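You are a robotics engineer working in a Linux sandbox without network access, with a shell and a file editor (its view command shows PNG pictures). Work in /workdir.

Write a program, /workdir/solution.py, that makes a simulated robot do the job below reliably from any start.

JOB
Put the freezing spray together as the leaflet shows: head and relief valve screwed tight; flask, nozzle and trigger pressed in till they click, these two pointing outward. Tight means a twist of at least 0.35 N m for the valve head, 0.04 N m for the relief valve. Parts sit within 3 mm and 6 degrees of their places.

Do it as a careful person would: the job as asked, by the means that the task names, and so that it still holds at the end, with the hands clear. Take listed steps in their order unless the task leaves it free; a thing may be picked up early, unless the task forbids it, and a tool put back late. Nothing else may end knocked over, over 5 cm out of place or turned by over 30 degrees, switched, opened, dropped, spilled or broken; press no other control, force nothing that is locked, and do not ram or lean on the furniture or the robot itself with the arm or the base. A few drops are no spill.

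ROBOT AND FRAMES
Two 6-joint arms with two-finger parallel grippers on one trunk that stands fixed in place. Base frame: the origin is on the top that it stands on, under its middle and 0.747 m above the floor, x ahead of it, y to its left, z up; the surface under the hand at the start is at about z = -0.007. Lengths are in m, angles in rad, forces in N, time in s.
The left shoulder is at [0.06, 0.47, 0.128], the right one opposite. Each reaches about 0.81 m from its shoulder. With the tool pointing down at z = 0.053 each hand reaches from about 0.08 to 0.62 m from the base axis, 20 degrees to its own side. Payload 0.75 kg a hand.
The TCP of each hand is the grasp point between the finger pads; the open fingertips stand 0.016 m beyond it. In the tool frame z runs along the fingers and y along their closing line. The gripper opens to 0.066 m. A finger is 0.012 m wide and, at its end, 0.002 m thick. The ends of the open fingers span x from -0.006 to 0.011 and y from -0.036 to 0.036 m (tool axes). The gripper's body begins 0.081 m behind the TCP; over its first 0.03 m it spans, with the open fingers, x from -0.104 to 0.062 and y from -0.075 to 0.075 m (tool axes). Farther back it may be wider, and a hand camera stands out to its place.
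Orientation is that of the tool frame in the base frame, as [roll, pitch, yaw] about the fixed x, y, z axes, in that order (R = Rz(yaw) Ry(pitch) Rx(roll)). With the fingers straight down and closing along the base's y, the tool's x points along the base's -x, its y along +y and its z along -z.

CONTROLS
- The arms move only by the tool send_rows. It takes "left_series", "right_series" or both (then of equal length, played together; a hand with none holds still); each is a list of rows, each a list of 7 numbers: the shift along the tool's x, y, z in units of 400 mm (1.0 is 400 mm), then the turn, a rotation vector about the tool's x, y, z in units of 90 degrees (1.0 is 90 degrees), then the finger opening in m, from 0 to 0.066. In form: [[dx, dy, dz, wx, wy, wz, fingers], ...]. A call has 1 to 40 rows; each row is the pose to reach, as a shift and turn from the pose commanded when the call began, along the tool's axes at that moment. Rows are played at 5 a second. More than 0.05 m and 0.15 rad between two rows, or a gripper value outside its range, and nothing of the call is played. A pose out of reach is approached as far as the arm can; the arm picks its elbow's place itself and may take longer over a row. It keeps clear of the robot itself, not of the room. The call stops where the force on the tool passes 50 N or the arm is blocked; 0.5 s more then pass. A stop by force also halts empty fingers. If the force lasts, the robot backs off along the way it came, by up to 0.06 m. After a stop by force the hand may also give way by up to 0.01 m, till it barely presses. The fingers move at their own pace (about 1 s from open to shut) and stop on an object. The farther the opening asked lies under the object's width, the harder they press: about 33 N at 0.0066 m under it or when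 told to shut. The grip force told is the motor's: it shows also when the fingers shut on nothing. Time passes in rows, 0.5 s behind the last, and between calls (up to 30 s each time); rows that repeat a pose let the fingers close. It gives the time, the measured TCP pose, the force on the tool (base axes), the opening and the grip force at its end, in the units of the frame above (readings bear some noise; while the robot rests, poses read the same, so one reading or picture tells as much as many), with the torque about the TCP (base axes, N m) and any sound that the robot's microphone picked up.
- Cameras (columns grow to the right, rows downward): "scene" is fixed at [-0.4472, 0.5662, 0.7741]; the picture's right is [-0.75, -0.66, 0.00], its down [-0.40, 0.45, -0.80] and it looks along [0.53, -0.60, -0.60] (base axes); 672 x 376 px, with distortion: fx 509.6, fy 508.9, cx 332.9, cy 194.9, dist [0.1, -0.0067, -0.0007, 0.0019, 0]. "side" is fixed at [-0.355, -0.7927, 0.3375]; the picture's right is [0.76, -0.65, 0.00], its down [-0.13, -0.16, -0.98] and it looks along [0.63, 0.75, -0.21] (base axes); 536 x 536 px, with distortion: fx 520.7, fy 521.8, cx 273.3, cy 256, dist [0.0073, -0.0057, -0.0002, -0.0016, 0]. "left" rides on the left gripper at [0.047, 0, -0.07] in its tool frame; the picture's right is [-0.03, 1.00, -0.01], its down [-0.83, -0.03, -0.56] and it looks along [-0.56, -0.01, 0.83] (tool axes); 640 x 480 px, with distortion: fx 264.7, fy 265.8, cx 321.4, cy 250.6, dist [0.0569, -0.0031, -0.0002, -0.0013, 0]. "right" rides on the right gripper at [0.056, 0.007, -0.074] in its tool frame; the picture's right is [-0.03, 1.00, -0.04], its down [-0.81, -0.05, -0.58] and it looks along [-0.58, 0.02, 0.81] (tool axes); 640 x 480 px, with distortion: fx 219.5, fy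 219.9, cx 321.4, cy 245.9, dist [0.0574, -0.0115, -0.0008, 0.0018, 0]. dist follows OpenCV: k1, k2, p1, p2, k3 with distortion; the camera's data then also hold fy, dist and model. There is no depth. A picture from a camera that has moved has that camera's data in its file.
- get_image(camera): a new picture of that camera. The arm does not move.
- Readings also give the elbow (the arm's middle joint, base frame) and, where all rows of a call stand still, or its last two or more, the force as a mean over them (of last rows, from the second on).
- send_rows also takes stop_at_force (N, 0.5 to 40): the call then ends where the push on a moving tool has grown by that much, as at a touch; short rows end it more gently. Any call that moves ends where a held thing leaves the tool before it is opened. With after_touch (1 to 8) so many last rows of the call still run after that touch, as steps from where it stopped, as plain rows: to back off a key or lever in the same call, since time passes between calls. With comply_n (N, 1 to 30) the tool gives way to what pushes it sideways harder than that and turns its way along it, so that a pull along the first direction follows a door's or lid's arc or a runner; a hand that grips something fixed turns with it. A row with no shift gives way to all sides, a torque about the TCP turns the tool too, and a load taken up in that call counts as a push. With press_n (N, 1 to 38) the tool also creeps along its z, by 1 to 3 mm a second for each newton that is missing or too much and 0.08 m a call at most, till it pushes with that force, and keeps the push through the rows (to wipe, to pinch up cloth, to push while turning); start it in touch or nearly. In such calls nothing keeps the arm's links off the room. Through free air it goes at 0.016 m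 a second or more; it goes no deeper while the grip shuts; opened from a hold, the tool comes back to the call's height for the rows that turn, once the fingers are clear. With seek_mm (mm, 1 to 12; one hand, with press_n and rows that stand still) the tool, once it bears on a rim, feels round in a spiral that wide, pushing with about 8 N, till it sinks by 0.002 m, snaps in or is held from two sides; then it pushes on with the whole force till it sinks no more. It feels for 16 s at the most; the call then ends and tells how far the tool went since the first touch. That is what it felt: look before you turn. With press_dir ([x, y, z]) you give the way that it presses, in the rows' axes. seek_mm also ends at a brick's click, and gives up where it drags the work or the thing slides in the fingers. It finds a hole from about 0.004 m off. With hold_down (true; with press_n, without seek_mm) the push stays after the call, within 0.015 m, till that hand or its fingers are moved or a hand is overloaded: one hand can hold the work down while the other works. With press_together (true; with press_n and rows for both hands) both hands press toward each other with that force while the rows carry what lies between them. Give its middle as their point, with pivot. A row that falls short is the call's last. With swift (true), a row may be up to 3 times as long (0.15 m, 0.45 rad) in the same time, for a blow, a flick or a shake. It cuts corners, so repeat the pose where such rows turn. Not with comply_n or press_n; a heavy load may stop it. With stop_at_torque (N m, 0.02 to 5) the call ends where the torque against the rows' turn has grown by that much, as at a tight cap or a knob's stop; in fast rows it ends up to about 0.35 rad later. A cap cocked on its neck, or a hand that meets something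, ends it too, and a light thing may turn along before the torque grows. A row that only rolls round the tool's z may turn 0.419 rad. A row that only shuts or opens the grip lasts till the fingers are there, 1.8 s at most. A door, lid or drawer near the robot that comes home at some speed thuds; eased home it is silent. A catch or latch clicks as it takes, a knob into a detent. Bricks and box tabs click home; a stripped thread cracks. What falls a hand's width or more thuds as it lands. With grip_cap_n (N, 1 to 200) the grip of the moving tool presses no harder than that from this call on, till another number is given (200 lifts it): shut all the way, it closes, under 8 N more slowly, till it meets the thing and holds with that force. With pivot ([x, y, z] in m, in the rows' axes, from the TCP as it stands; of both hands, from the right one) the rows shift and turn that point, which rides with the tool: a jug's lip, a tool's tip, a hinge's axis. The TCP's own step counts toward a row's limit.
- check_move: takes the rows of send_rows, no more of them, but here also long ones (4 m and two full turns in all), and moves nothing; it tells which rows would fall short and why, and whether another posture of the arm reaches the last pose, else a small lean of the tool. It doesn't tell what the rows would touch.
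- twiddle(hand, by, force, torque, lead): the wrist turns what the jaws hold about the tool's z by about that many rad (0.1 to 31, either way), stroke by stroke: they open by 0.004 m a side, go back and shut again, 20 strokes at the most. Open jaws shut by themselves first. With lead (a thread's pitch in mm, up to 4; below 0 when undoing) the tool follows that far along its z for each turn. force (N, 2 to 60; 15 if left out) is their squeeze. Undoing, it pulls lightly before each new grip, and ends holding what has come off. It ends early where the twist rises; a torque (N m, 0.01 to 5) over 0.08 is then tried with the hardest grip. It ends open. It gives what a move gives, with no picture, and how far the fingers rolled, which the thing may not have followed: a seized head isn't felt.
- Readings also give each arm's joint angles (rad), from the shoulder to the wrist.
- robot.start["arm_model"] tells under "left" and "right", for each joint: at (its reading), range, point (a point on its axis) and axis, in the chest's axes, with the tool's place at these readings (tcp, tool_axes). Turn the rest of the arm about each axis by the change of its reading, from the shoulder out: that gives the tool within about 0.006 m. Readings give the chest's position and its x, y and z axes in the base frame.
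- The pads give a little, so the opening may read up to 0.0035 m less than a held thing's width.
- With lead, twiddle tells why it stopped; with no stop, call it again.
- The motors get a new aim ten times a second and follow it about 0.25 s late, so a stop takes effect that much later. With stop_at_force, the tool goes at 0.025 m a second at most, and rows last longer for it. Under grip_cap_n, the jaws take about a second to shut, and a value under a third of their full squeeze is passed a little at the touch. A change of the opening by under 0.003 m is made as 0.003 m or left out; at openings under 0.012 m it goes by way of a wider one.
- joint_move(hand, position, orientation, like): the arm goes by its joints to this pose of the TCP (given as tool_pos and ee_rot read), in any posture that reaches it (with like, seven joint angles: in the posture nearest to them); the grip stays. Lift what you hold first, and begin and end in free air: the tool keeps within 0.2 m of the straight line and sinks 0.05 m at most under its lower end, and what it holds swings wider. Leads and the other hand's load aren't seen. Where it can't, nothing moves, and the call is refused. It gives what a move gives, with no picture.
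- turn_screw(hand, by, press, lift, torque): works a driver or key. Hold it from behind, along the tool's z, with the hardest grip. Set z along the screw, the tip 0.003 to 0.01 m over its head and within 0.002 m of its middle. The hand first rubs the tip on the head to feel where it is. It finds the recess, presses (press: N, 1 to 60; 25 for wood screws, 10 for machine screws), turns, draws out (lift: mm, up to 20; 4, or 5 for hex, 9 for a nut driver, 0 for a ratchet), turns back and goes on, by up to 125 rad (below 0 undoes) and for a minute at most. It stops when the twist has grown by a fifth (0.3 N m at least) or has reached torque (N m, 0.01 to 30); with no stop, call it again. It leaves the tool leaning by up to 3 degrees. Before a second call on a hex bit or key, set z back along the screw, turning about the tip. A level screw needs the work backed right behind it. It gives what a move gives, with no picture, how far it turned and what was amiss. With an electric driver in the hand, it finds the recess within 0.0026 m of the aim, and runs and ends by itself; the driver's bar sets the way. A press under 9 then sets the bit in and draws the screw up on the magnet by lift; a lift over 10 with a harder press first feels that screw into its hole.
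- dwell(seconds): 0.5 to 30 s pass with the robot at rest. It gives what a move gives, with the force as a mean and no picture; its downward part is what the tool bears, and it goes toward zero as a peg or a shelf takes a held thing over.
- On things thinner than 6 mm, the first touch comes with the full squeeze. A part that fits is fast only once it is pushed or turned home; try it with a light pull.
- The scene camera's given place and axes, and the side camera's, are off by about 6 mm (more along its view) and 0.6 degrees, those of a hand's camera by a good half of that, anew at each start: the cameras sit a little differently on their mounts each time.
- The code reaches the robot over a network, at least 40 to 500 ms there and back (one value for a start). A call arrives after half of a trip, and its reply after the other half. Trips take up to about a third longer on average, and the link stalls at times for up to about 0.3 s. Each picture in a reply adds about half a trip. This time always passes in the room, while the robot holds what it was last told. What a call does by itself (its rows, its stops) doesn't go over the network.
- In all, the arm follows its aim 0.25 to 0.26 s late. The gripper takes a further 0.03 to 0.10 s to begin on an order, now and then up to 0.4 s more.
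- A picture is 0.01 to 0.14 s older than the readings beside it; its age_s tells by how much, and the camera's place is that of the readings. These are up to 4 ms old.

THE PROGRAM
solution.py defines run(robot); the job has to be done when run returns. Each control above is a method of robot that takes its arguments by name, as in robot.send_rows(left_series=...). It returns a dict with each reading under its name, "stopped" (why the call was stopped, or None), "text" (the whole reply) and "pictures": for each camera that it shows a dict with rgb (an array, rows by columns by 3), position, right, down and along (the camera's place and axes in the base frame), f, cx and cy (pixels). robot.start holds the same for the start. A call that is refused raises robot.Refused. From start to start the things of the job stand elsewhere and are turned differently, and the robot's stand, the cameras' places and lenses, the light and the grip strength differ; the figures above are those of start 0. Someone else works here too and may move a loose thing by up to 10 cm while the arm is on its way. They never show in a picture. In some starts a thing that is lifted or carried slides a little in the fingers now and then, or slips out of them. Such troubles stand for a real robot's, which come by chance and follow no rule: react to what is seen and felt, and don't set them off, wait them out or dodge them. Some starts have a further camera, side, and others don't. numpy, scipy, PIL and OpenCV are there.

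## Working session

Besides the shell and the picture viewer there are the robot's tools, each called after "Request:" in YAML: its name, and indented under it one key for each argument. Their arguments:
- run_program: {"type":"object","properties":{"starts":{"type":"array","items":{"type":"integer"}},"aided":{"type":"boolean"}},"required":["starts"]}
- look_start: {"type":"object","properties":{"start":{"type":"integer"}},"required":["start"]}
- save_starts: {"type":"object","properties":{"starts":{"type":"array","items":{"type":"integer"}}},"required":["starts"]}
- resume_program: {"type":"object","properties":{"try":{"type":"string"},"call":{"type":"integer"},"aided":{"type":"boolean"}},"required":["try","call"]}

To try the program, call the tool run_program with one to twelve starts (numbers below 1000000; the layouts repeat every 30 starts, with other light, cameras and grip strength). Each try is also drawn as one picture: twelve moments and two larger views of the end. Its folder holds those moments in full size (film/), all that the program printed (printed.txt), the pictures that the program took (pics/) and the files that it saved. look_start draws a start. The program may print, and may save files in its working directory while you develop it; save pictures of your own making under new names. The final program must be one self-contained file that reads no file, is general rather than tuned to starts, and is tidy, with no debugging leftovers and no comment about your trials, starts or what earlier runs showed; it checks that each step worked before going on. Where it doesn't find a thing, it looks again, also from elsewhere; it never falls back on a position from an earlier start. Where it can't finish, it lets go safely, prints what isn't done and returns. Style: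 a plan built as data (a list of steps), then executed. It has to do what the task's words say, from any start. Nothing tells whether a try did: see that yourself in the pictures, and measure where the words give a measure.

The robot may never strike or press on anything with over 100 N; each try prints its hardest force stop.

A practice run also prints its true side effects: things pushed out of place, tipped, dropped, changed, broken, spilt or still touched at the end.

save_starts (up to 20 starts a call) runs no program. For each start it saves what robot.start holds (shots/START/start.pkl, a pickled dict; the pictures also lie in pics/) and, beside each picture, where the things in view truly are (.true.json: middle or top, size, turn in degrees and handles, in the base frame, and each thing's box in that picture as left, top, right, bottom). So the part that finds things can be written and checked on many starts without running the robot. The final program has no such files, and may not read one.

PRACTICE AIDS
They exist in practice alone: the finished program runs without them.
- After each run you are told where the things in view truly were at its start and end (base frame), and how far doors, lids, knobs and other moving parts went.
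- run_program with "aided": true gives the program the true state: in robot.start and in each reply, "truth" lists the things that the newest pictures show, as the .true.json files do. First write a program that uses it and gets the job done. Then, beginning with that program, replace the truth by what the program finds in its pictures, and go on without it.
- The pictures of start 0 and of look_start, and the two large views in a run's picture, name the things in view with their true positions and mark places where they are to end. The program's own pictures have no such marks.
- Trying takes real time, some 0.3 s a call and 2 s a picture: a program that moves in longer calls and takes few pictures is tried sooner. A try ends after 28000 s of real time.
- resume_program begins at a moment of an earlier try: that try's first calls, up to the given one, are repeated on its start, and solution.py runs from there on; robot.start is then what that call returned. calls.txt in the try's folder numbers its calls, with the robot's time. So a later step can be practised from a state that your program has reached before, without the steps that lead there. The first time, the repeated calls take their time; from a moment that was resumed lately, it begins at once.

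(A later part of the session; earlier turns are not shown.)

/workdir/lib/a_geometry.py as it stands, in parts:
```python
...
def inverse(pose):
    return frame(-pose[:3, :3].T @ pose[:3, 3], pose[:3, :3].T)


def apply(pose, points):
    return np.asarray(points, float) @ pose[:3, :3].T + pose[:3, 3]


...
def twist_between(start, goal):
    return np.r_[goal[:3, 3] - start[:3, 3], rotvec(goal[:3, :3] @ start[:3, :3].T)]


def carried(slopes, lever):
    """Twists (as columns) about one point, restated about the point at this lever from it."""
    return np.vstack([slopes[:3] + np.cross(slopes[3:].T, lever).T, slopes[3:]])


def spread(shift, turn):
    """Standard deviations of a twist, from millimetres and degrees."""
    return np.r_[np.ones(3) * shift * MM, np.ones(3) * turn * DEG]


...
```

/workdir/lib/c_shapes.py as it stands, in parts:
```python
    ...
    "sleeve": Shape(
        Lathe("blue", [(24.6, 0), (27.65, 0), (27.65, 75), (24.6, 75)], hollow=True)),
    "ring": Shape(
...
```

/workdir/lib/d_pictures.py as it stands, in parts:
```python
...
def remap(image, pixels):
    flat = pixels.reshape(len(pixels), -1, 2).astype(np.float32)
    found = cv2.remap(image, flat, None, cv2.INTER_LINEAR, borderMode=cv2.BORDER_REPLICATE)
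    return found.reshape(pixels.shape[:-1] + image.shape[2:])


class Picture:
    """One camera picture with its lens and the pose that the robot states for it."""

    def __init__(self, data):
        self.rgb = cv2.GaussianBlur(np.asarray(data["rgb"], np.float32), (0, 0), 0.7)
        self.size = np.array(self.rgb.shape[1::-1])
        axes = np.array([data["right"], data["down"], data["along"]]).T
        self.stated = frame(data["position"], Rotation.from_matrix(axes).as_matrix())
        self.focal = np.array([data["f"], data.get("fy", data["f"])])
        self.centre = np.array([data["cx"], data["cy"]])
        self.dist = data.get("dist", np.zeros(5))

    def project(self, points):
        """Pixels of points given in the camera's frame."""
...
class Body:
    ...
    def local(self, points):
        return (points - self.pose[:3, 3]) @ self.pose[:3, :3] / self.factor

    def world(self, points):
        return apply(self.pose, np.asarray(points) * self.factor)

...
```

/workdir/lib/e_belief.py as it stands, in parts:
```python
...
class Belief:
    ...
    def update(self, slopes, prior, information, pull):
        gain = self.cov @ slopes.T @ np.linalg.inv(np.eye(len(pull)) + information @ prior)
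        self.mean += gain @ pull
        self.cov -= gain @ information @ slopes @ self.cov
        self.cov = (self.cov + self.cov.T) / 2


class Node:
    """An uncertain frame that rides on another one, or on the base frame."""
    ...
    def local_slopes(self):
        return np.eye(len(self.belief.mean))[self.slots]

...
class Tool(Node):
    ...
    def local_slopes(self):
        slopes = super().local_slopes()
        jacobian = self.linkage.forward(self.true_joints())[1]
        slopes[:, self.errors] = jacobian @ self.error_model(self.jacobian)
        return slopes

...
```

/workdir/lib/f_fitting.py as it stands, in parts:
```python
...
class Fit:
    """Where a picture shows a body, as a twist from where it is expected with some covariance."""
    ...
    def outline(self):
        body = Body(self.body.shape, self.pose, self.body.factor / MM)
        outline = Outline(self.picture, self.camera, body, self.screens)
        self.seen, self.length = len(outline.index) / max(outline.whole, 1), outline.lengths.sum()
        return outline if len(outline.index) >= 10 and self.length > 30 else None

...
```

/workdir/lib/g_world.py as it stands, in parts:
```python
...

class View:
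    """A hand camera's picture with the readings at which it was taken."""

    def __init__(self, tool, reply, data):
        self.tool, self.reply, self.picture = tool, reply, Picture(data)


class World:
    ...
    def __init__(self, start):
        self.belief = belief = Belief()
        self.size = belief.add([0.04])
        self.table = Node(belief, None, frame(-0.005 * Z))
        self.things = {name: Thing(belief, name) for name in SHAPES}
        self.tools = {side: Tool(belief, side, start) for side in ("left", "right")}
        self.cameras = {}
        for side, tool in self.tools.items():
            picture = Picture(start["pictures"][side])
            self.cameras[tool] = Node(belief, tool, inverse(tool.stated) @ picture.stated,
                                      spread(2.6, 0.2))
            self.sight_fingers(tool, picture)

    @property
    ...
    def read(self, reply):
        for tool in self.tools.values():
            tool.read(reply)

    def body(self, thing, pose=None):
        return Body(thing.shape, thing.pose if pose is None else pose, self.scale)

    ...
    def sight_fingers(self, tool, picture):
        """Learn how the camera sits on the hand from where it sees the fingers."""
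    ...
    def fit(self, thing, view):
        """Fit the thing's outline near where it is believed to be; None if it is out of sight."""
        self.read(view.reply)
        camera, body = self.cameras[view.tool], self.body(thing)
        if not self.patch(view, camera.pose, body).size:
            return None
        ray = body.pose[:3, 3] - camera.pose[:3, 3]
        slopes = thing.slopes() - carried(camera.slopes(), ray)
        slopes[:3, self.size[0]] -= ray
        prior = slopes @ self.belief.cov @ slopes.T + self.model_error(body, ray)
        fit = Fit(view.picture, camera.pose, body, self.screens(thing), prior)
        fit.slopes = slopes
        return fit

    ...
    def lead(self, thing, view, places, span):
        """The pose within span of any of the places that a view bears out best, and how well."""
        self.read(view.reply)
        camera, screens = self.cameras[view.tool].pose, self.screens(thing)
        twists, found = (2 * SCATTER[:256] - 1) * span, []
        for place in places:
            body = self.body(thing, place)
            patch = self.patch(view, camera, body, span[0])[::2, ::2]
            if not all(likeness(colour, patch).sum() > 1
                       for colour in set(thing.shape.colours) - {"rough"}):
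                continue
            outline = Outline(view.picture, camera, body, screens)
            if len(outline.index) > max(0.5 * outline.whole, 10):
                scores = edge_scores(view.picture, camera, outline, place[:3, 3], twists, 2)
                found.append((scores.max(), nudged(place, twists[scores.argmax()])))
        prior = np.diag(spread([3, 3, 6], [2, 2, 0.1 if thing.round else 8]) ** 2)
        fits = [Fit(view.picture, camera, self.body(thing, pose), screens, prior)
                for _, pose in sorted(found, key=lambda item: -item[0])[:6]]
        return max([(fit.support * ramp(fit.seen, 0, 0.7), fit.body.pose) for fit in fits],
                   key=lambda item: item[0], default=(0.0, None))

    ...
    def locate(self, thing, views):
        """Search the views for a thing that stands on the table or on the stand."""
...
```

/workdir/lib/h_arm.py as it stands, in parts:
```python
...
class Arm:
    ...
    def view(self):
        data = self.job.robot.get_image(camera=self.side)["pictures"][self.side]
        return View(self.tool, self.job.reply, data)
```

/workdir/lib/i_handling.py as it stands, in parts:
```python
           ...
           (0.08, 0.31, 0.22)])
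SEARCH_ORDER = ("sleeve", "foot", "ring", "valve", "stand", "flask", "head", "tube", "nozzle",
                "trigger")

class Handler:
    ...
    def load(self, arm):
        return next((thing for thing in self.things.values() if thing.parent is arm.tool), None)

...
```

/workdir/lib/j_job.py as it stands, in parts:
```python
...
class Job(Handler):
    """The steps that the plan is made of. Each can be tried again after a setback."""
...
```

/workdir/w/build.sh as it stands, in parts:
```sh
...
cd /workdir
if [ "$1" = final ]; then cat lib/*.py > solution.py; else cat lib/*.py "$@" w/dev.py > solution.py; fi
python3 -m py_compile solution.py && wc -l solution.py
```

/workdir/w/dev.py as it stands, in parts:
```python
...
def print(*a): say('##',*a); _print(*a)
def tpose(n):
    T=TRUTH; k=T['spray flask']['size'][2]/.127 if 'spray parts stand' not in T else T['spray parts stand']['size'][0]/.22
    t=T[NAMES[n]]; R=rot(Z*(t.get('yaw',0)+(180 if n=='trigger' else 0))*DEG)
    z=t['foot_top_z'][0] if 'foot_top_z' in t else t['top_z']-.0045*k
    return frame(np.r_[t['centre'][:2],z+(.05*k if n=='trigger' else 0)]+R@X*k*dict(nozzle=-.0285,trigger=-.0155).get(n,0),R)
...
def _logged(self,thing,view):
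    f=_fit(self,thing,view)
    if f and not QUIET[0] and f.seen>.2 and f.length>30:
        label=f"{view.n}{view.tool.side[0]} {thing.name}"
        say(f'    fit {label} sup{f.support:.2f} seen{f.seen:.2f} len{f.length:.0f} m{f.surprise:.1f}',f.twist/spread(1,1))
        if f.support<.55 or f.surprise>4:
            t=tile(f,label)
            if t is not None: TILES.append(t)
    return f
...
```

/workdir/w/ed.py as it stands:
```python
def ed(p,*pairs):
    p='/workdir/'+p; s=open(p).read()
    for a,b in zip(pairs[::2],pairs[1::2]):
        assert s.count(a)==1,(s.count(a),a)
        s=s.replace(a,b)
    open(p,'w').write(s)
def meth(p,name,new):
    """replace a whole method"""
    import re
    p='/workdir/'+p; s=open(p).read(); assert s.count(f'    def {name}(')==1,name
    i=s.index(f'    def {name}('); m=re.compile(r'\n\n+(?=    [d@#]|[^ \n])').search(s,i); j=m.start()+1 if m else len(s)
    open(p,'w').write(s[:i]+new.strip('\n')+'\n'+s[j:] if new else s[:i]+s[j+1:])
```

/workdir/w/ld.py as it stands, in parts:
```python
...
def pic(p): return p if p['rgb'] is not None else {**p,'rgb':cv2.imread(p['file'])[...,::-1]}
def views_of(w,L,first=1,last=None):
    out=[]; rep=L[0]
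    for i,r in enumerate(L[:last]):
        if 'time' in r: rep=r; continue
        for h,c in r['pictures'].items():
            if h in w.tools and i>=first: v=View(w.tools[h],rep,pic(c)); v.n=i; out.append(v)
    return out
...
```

```bash
cd /workdir && python3 - <<'E'
exec(open('/workdir/w/ed.py').read())
ed('lib/d_pictures.py','''    def __init__(self, data):
        self.rgb = cv2.GaussianBlur(np.asarray(data["rgb"], np.float32), (0, 0), 0.7)''','''    def __init__(self, data, cast=1.0):
        self.rgb = cv2.GaussianBlur(np.divide(data["rgb"], cast, dtype=np.float32), (0, 0), 0.7)''')
ed('lib/g_world.py','''    def __init__(self, tool, reply, data):
        self.tool, self.reply, self.picture = tool, reply, Picture(data)''','''    def __init__(self, camera, reply, data):
        self.camera, self.reply, self.picture = camera, reply, Picture(data, camera.cast)''',
'''class View:''','''class Camera(Node):
    """A hand's camera. The dark grey fingers show how it sits, and what colour cast it has."""

    def __init__(self, belief, tool, data):
        picture, hand = Picture(data), tool.body(np.eye(4))
        super().__init__(belief, tool, inverse(tool.stated) @ picture.stated, spread(2.6, 0.2))
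        slopes = -carried(self.local_slopes(), -self.local[:3, 3])
        prior = slopes @ belief.cov @ slopes.T + np.diag(spread(0.15, 0.1) ** 2)
        fit = Fit(picture, self.local, hand, (), prior)
        if fit.support > 0.6:
            belief.update(slopes, prior, fit.information, fit.pull)
        points = np.vstack([(solid.points + solid.points.mean(0)) / 2
                            for solid in hand.shape.solids if solid.colour == "black"])
        rgb = remap(picture.rgb, picture.project(apply(inverse(self.local), hand.world(points))))
        grey = rgb[rgb.sum(1) <= np.percentile(rgb.sum(1), 70)].mean(0) + 1
        self.cast = np.clip(grey / grey.mean(), 0.8, 1.2)


class View:''',
'''        self.cameras = {}
        for side, tool in self.tools.items():
            picture = Picture(start["pictures"][side])
            self.cameras[tool] = Node(belief, tool, inverse(tool.stated) @ picture.stated,
                                      spread(2.6, 0.2))
            self.sight_fingers(tool, picture)
''','''        self.cameras = {side: Camera(belief, tool, start["pictures"][side])
                        for side, tool in self.tools.items()}
''',"self.cameras[view.tool], self.body","view.camera, self.body","self.cameras[view.tool].pose","view.camera.pose")
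meth('lib/g_world.py','sight_fingers','')
ed('lib/h_arm.py',"View(self.tool,","View(self.job.world.cameras[self.side],")
ed('lib/c_shapes.py',"(24.6, 75)], hollow=True","(24.6, 75)], creases=(2, 3),\n              hollow=True")
ed('lib/i_handling.py','("sleeve", "foot", "ring", "valve", "stand", "flask", "head", "tube", "nozzle",\n                "trigger")','("foot", "ring", "valve", "stand", "head", "tube", "nozzle", "trigger", "sleeve",\n                "flask")')
ed('w/ld.py',"View(w.tools[h],rep,pic(c)); v.n=i","View(w.cameras[h],rep,pic(c)); v.n=i; v.tool=w.tools[h]")
ed('w/dev.py',"view.tool.side","view.camera.parent.side")
E
cat > w/t5.py <<'E'
exec(open('/workdir/w/ld.py').read())
cv2.setNumThreads(1)
class R: pass
C=[]; S=[]
for d in sys.argv[2:]:
    L,T,k=load(d); R.start=dict(L[0],pictures={c:pic(p) for c,p in L[0]['pictures'].items()}); j=Job(R); w=j.world; V=views_of(w,L,1,60); V=[v for h in w.tools for v in [v for v in V if v.tool.side==h][:4]]
    t0=time.time(); j.locate(SEARCH_ORDER,V)
    print(d[-3:],f'{time.time()-t0:.0f}s k{w.scale/k:.3f}',*[n[:3]+str(np.round(twist_between(tpose(T,n,k),t.pose)/spread(1,1))[[0,1,2,5][:4-t.round]].astype(int) if t.parent else '-NONE') for n,t in w.things.items()])
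    for v in V:
        for n,t in w.things.items():
            f=w.fit(t,v) if t.parent else None
            if f and f.seen>.6 and f.length>30:
                S.append((n,f.support)); o=f.outline(); rgb=remap(v.picture.rgb,o.pixels-2*o.normals)
                for c in set(o.colour): l=np.log(rgb[o.colour==c]+8); C.append((n,c,*np.median(l[:,0]-l[:,1])[None],np.median(l[:,2]-l[:,1]),np.median(rgb[o.colour==c].max(1))))
pickle.dump((C,S),open(sys.argv[1],'wb'))
E
export OMP_NUM_THREADS=1 OPENBLAS_NUM_THREADS=1; python3 w/t5.py /tmp/1.pkl runs/030_start12{0,1,2,3} > /tmp/a & python3 w/t5.py /tmp/2.pkl runs/030_start12{4,7,8,9} > /tmp/b; wait; cat /tmp/a /tmp/b; python3 - <<'E'
import pickle,numpy as np
np.set_printoptions(precision=2,suppress=True)
A,B=[pickle.load(open(f'/tmp/{i}.pkl','rb')) for i in(1,2)]; C=A[0]+B[0]; S=A[1]+B[1]
for k in sorted({c[:2] for c in C}):
    v=np.array([c[2:] for c in C if c[:2]==k]); print(*k,len(v),*np.percentile(v,[5,50,95],axis=0).T,'sup',np.percentile([s for n,s in S if n==k[0]],[0,20,50]))
E
```

```text
120 38s k0.995 foo[8 1 2] fla[5 1 2] sle[3 1 2] rin[10  1  2] tub[10  2  2] hea[6 1 2 1] val[11  1  2] noz[11  1  2  0] tri[11  2  1  1] sta[10  2  2  1]
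121 37s k0.996 foo[ 0 -4 -3] fla[-1 -3 -3] sle[-1 -4 -3] rin[ 2 -5 -2] tub[ 2 -4 -3] hea[-1 -5 -3  1] val[ 2 -4 -3] noz[ 2 -4 -3  0] tri[ 2 -6 -4  1] sta[ 2 -4 -3  0]
122 36s k1.000 foo[ 6 -3 -5] fla[ 6 -3 -5] sle[ 6 -3 -5] rin[ 7 -3 -3] tub[ 7 -1 -5] hea[ 6 -3 -5  0] val[ 7 -3 -4] noz[ 6 -3 -5  0] tri[ 8 -3 -5  0] sta[ 7 -2 -5  0]
123 40s k0.991 foo[8 0 2] fla[10  0  2] sle[10 -1  2] rin[7 0 3] tub[6 0 2] hea[10  0  2  0] val[ 6 -1  2] noz[ 5  0  2 -1] tri[ 6 -1  1 -1] sta[ 6 -1  2 -1]
124 38s k0.992 foo[ 3  2 -2] fla[ 2  0 -2] sle[ 3  0 -2] rin[ 4  1 -1] tub[ 4  3 -2] hea[ 3 -1 -2  1] val[ 4  1 -2] noz[ 3  2 -2  0] tri[ 4  1 -3  1] sta[ 4  2 -2  0]
127 35s k0.993 foo[ 2  0 -2] fla[ 0  1 -2] sle[-3  1 -2] rin[ 3  0 -1] tub[ 3 -2 -2] hea[-1  0 -2 -1] val[ 4  0 -1] noz[ 5  0 -3  0] tri[ 5 -1  0 -1] sta[ 4 -1 -2 -1]
128 32s k0.994 foo[ 1  1 -2] fla[ 0  3 -2] sle[ 0  2 -2] rin[ 2  3 -1] tub[ 4  1 -1] hea[ 0  1 -2  1] val[ 2  3 -2] noz[ 2  2 -2  0] tri[ 3  3 -2  0] sta[ 2  3 -2  0]
129 40s k0.998 foo[4 3 0] fla[4 5 0] sle[5 5 0] rin[5 3 0] tub[ 5  4 -1] hea[5 4 0 0] val[4 1 0] noz[ 4  1 -1  0] tri[ 5  2 -1  0] sta[5 2 0 0]
flask steel 27 [-0.03 -0.01  0.03] [-0.04  0.02  0.05] [ 85.42  98.93 117.97] sup [0.53 0.74 0.78]
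foot black 37 [-0.06 -0.02 -0.  ] [0.05 0.07 0.11] [40.97 47.32 57.82] sup [0.84 0.88 0.9 ]
head black 19 [-0.04  0.01  0.05] [-0.04  0.03  0.07] [36.46 46.39 57.43] sup [0.83 0.88 0.9 ]
head brass 19 [0.09 0.15 0.21] [-0.86 -0.57 -0.38] [ 68.82 125.79 176.  ] sup [0.83 0.88 0.9 ]
head red 18 [0.55 0.67 0.86] [-0.35 -0.08  0.18] [ 93.01 105.8  131.09] sup [0.83 0.88 0.9 ]
head steel 19 [-0.07 -0.03 -0.  ] [0.03 0.06 0.13] [ 88.15 140.15 206.6 ] sup [0.83 0.88 0.9 ]
nozzle brass 19 [0.11 0.13 0.16] [-0.69 -0.59 -0.44] [ 81.17 118.47 139.37] sup [0.63 0.79 0.9 ]
ring orange 32 [0.33 0.43 0.61] [-0.82 -0.45 -0.31] [116.05 145.15 196.66] sup [0.45 0.81 0.93]
sleeve blue 17 [-0.46 -0.33 -0.24] [0.3  0.41 0.51] [ 64.9  105.83 127.98] sup [0.69 0.76 0.82]
stand white 24 [-0.06 -0.02  0.02] [-0.06 -0.    0.03] [112.64 141.96 181.73] sup [0.83 0.85 0.87]
trigger red 20 [0.65 0.78 0.87] [-0.22  0.02  0.22] [ 93.26 120.97 161.31] sup [0.74 0.87 0.92]
tube brass 12 [0.14 0.18 0.28] [-0.83 -0.62 -0.56] [ 82.46 102.4  161.21] sup [0.88 0.93 0.96]
valve green 22 [-0.6  -0.49 -0.41] [-0.26 -0.19 -0.13] [ 89.38 107.55 142.77] sup [0.68 0.92 0.97]
```

```bash
cd /workdir && ls && ls lib w && wc -l lib/*.py && cat w/build.sh && cat w/dev.py
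```

```text
__pycache__
lib
pics
runs
shots
solution.py
start0
w
lib:
a_geometry.py
b_solids.py
c_shapes.py
d_pictures.py
e_belief.py
f_fitting.py
g_world.py
h_arm.py
i_handling.py
j_job.py

w:
a.png
b.png
base.py
build.sh
bundle.pkl
bundle.py
bundle_g1.pkl
dev.py
ed.py
err.py
err2.py
ffit.py
fing.py
id.py
id2.py
lay.png
lay.py
ld.py
m0.png
m1.png
mont.py
mount.pkl
mount_g1.pkl
ov.py
restart.py
shapes.py
show.sh
st.py
t1.py
t2.py
t3.py
t4.py
t5.py
t6.py
t7.py
x0.py
x1.py
z.png
z2.png
   98 lib/a_geometry.py
  157 lib/b_solids.py
   70 lib/c_shapes.py
  140 lib/d_pictures.py
  175 lib/e_belief.py
  102 lib/f_fitting.py
  224 lib/g_world.py
  146 lib/h_arm.py
  361 lib/i_handling.py
  338 lib/j_job.py
 1811 total
#!/bin/bash
# build.sh [final | experiment files...]
cd /workdir
if [ "$1" = final ]; then cat lib/*.py > solution.py; else cat lib/*.py "$@" w/dev.py > solution.py; fi
python3 -m py_compile solution.py && wc -l solution.py


# ======== development wrapper (not part of the final program)
import os,pickle,time,traceback
cv2.setNumThreads(1)
np.set_printoptions(precision=1,suppress=True,linewidth=220)
NAMES=dict(foot='spray foot',flask='spray flask',sleeve='insulating sleeve',ring='seal ring',tube='dip tube',head='valve head',valve='relief valve',nozzle='spray nozzle',trigger='spray trigger',stand='spray parts stand')
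TRUTH={}; LOG=[]; TILES=[]; _out=open('log.txt','w')
def say(*a): _out.write(' '.join(str(x) for x in a)+'\n'); _out.flush()
_print=print
def print(*a): say('##',*a); _print(*a)
def tpose(n):
    T=TRUTH; k=T['spray flask']['size'][2]/.127 if 'spray parts stand' not in T else T['spray parts stand']['size'][0]/.22
    t=T[NAMES[n]]; R=rot(Z*(t.get('yaw',0)+(180 if n=='trigger' else 0))*DEG)
    z=t['foot_top_z'][0] if 'foot_top_z' in t else t['top_z']-.0045*k
    return frame(np.r_[t['centre'][:2],z+(.05*k if n=='trigger' else 0)]+R@X*k*dict(nozzle=-.0285,trigger=-.0155).get(n,0),R)
def tile(fit,label='',S=200):
    o=fit.outline()
    if o is None: return None
    lo,hi=o.pixels.min(0),o.pixels.max(0); c=(lo+hi)/2; s=S*.7/max((hi-lo).max(),30)
    im=cv2.warpAffine(fit.picture.rgb[...,::-1].astype(np.uint8),np.array([[s,0,S/2-s*c[0]],[0,s,S/2-s*c[1]]]),(S,S),flags=cv2.INTER_CUBIC); im=(255*(im/255)**.8).astype(np.uint8)
    for u in o.pixels: cv2.circle(im,tuple(int(v) for v in ((u-c)*s+S/2)*8),6,(255,255,0),-1,cv2.LINE_AA,3)
    im=im[::-1,::-1].copy()
    for col,t in(((0,0,0),3),((0,255,255),1)): cv2.putText(im,f'{label} {fit.support:.2f} s{fit.seen:.1f} m{fit.surprise:.1f}',(2,12),0,.4,col,t)
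    return im
class Short(dict):
    def __repr__(s): return f"<{s['name'].split()[-1]} {s['centre']} y{s.get('yaw')} t{s.get('tilt')} z{s.get('foot_top_z',s.get('top_z'))}>"
class Spy:
    def __init__(s,r): s.r=r; s.start=r.start; s.Refused=r.Refused; s.note(r.start,'start',{})
    def note(s,r,name,kw):
        TRUTH.update({t['name']:Short(t) for t in r.get('truth',[])}); LOG.append(dict(r,call=name,kw=kw,pictures={c:{**p,'rgb':None} for c,p in r.get('pictures',{}).items()}))
    def __getattr__(s,name):
        def f(**kw):
            r=getattr(s.r,name)(**kw); s.note(r,name,kw)
            if 'time' in r:
                h=kw.get('hand') or('left' if 'left_series' in kw else 'right'); o={a:(len(b) if 'series' in a else np.round(b,3).tolist()) for a,b in kw.items() if a!='hand'}
                extra=[l for l in r['text'].split('\n') if not l.startswith(('time','left_','right_','chest','left joints','right joints')) and l.strip()]
                say(f"  {CALL0[0]+len(LOG)-1} t{r['time']} {name.replace('send_rows','')}{h[0] if 'hand' in kw else ''}",str(o).replace('_series','').replace("'",''),np.array(r[h+'_tool_pos'])*1000,'F',r[h+'_ft_force'],'T',r[h+'_wrist_torque'],f"op{r[h+'_opening']*1000:.1f} g{r[h+'_gripper_force']}",*extra)
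            return r
        return f
_fit=World.fit; QUIET=[0]
def _logged(self,thing,view):
    f=_fit(self,thing,view)
    if f and not QUIET[0] and f.seen>.2 and f.length>30:
        label=f"{view.n}{view.camera.parent.side[0]} {thing.name}"
        say(f'    fit {label} sup{f.support:.2f} seen{f.seen:.2f} len{f.length:.0f} m{f.surprise:.1f}',f.twist/spread(1,1))
        if f.support<.55 or f.surprise>4:
            t=tile(f,label)
            if t is not None: TILES.append(t)
    return f
World.fit=_logged
def _wrap(cls,name,before=None,after=None):
    g=getattr(cls,name)
    def f(*a,**k):
        if before: before(*a,**k)
        r=g(*a,**k)
        if after: after(r,*a,**k)
        return r
    setattr(cls,name,f)
def _q(v): QUIET[0]=v
_wrap(World,'search',lambda *a:_q(1),lambda r,w,t,V,*a:(_q(0),say('search',t.name,len(V),r,t.pose[:3,3]*1000,f'{bearing(t.pose[:3,0])/DEG:.0f}',TRUTH.get(NAMES[t.name]))))
_wrap(View,'__init__',after=lambda r,v,*a:setattr(v,'n',len(LOG)-1))
_wrap(Handler,'sink',after=lambda r,j,a,g:say('sink left',f'{r*1000:.1f}',j.clicked))
_wrap(Handler,'pick',after=lambda r,j,a,n:say('in hand',n,f'swing {a.swing(a.pose)/DEG:.0f}',(j.world.body(j.things[n],j.things[n].local).world(PARTS[n].tips*Z)-TIPS)*1000,j.things[n].local[:2,2]/DEG,f'op {a.tool.opening*1000-PARTS[n].width*j.world.scale:.1f}'))
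_wrap(Job,'turn',lambda j,*a:setattr(j,'_n',len(j.twists)),lambda r,j,n,*a:say('turn',n,j.strokes[n],' '.join(f'{t*100:.0f}' for t in j.twists[j._n:])))
def rel(n):
    """true pose of a part on its carrier"""
    try:
        k=TRUTH['spray parts stand']['size'][0]/.22; L=inverse(tpose(PARTS[n].on))@tpose(n)
        return f"{n}{L[:3,3]*1000-np.array(PARTS[n].seat)*k}y{wrap(bearing(L[:3,0])-bearing(PARTS[n].seat))/DEG:.0f}t{TRUTH[NAMES[n]].get('tilt',0)}"
    except KeyError: return ''
def _nodes(j): w=j.world; return [None,w.table,j.spot,*w.things.values(),*w.tools.values(),*[t.parent for t in w.tools.values()],*w.cameras.values()]
def _plain(o): return {k:v for k,v in vars(o).items() if isinstance(v,(int,float,str,np.ndarray,np.generic)) or k in('mounted','strokes','twists')}
CALL0=[0]; START0=[None]
def checkpoint(j,name):
    w=j.world; N=_nodes(j); n=CALL0[0]+len(LOG)-1; A=[None,*j.arms]
    pickle.dump(dict(call=n,belief=(w.belief.mean,w.belief.cov),nodes=[(N.index(x.parent),_plain(x)) for x in N[1:]],arms=[_plain(a) for a in j.arms],job=_plain(j),roles={k:A.index(getattr(j,k)) for k in('holder','worker','steadying')},truth={k:dict(v) for k,v in TRUTH.items()},reply={k:v for k,v in j.reply.items() if k!='pictures'}),open(f'ck_{name}.pkl','wb'))
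    if not os.path.exists('start.pkl'): pickle.dump(START0[0] or j.robot.start,open('start.pkl','wb'))
    return n
def restore(robot,run,step):
    d=pickle.load(open(f'/workdir/runs/{run}/ck_{step}.pkl','rb')); robot.start=START0[0]=pickle.load(open(f'/workdir/runs/{run}/start.pkl','rb')); j=Job(robot); j.reply=d['reply']; w=j.world; N=_nodes(j); CALL0[0]=d['call']
    w.belief.mean,w.belief.cov=d['belief']; vars(j).update(d['job']); TRUTH.update({k:Short(v) for k,v in d['truth'].items()})
    for x,(p,v) in zip(N[1:],d['nodes']): x.parent=N[p]; vars(x).update(v)
    for a,v in zip(j.arms,d['arms']): vars(a).update(v)
    for k,i in d['roles'].items(): setattr(j,k,[None,*j.arms][i])
    return j
_attempt=attempt; T0=time.time()
def attempt(job,action,*a):
    i=next((i for i,s in enumerate(PLAN) if s[1:]==(action,*a)),None)
    if os.path.exists('/workdir/STOP') or os.path.exists('STOP'): raise RuntimeError('stopped by hand')
    n=checkpoint(job,i) if i is not None and not os.path.exists(f'ck_{i}.pkl') else CALL0[0]+len(LOG)-1
    say(f'== {i} {action.__name__}',*a,f'call {n} real {time.time()-T0:.0f} k {job.world.scale:.3f}')
    r=_attempt(job,action,*a)
    if TRUTH and i is not None and i>1: say('true',*[rel(n) for n in(a or job.mounted[1:]*(i>12))])
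    return r
_run=run
def run(robot):
    t0=time.time(); c0=time.process_time()
    try: _run(Spy(robot))
    except Exception: say(traceback.format_exc()); print("CRASH",traceback.format_exc()[-200:])
    finally:
        print(f'{len(LOG)} calls, {time.time()-t0:.0f} s, cpu {time.process_time()-c0:.0f} s'); pickle.dump(LOG,open('log.pkl','wb'))
        for j in range(0,len(TILES),60):
            tl=TILES[j:j+60]
            while len(tl)%10: tl.append(0*tl[0])
            cv2.imwrite(f'fits{j//60}.jpg',np.vstack([np.hstack(tl[i:i+10]) for i in range(0,len(tl),10)]),[1,92])
```

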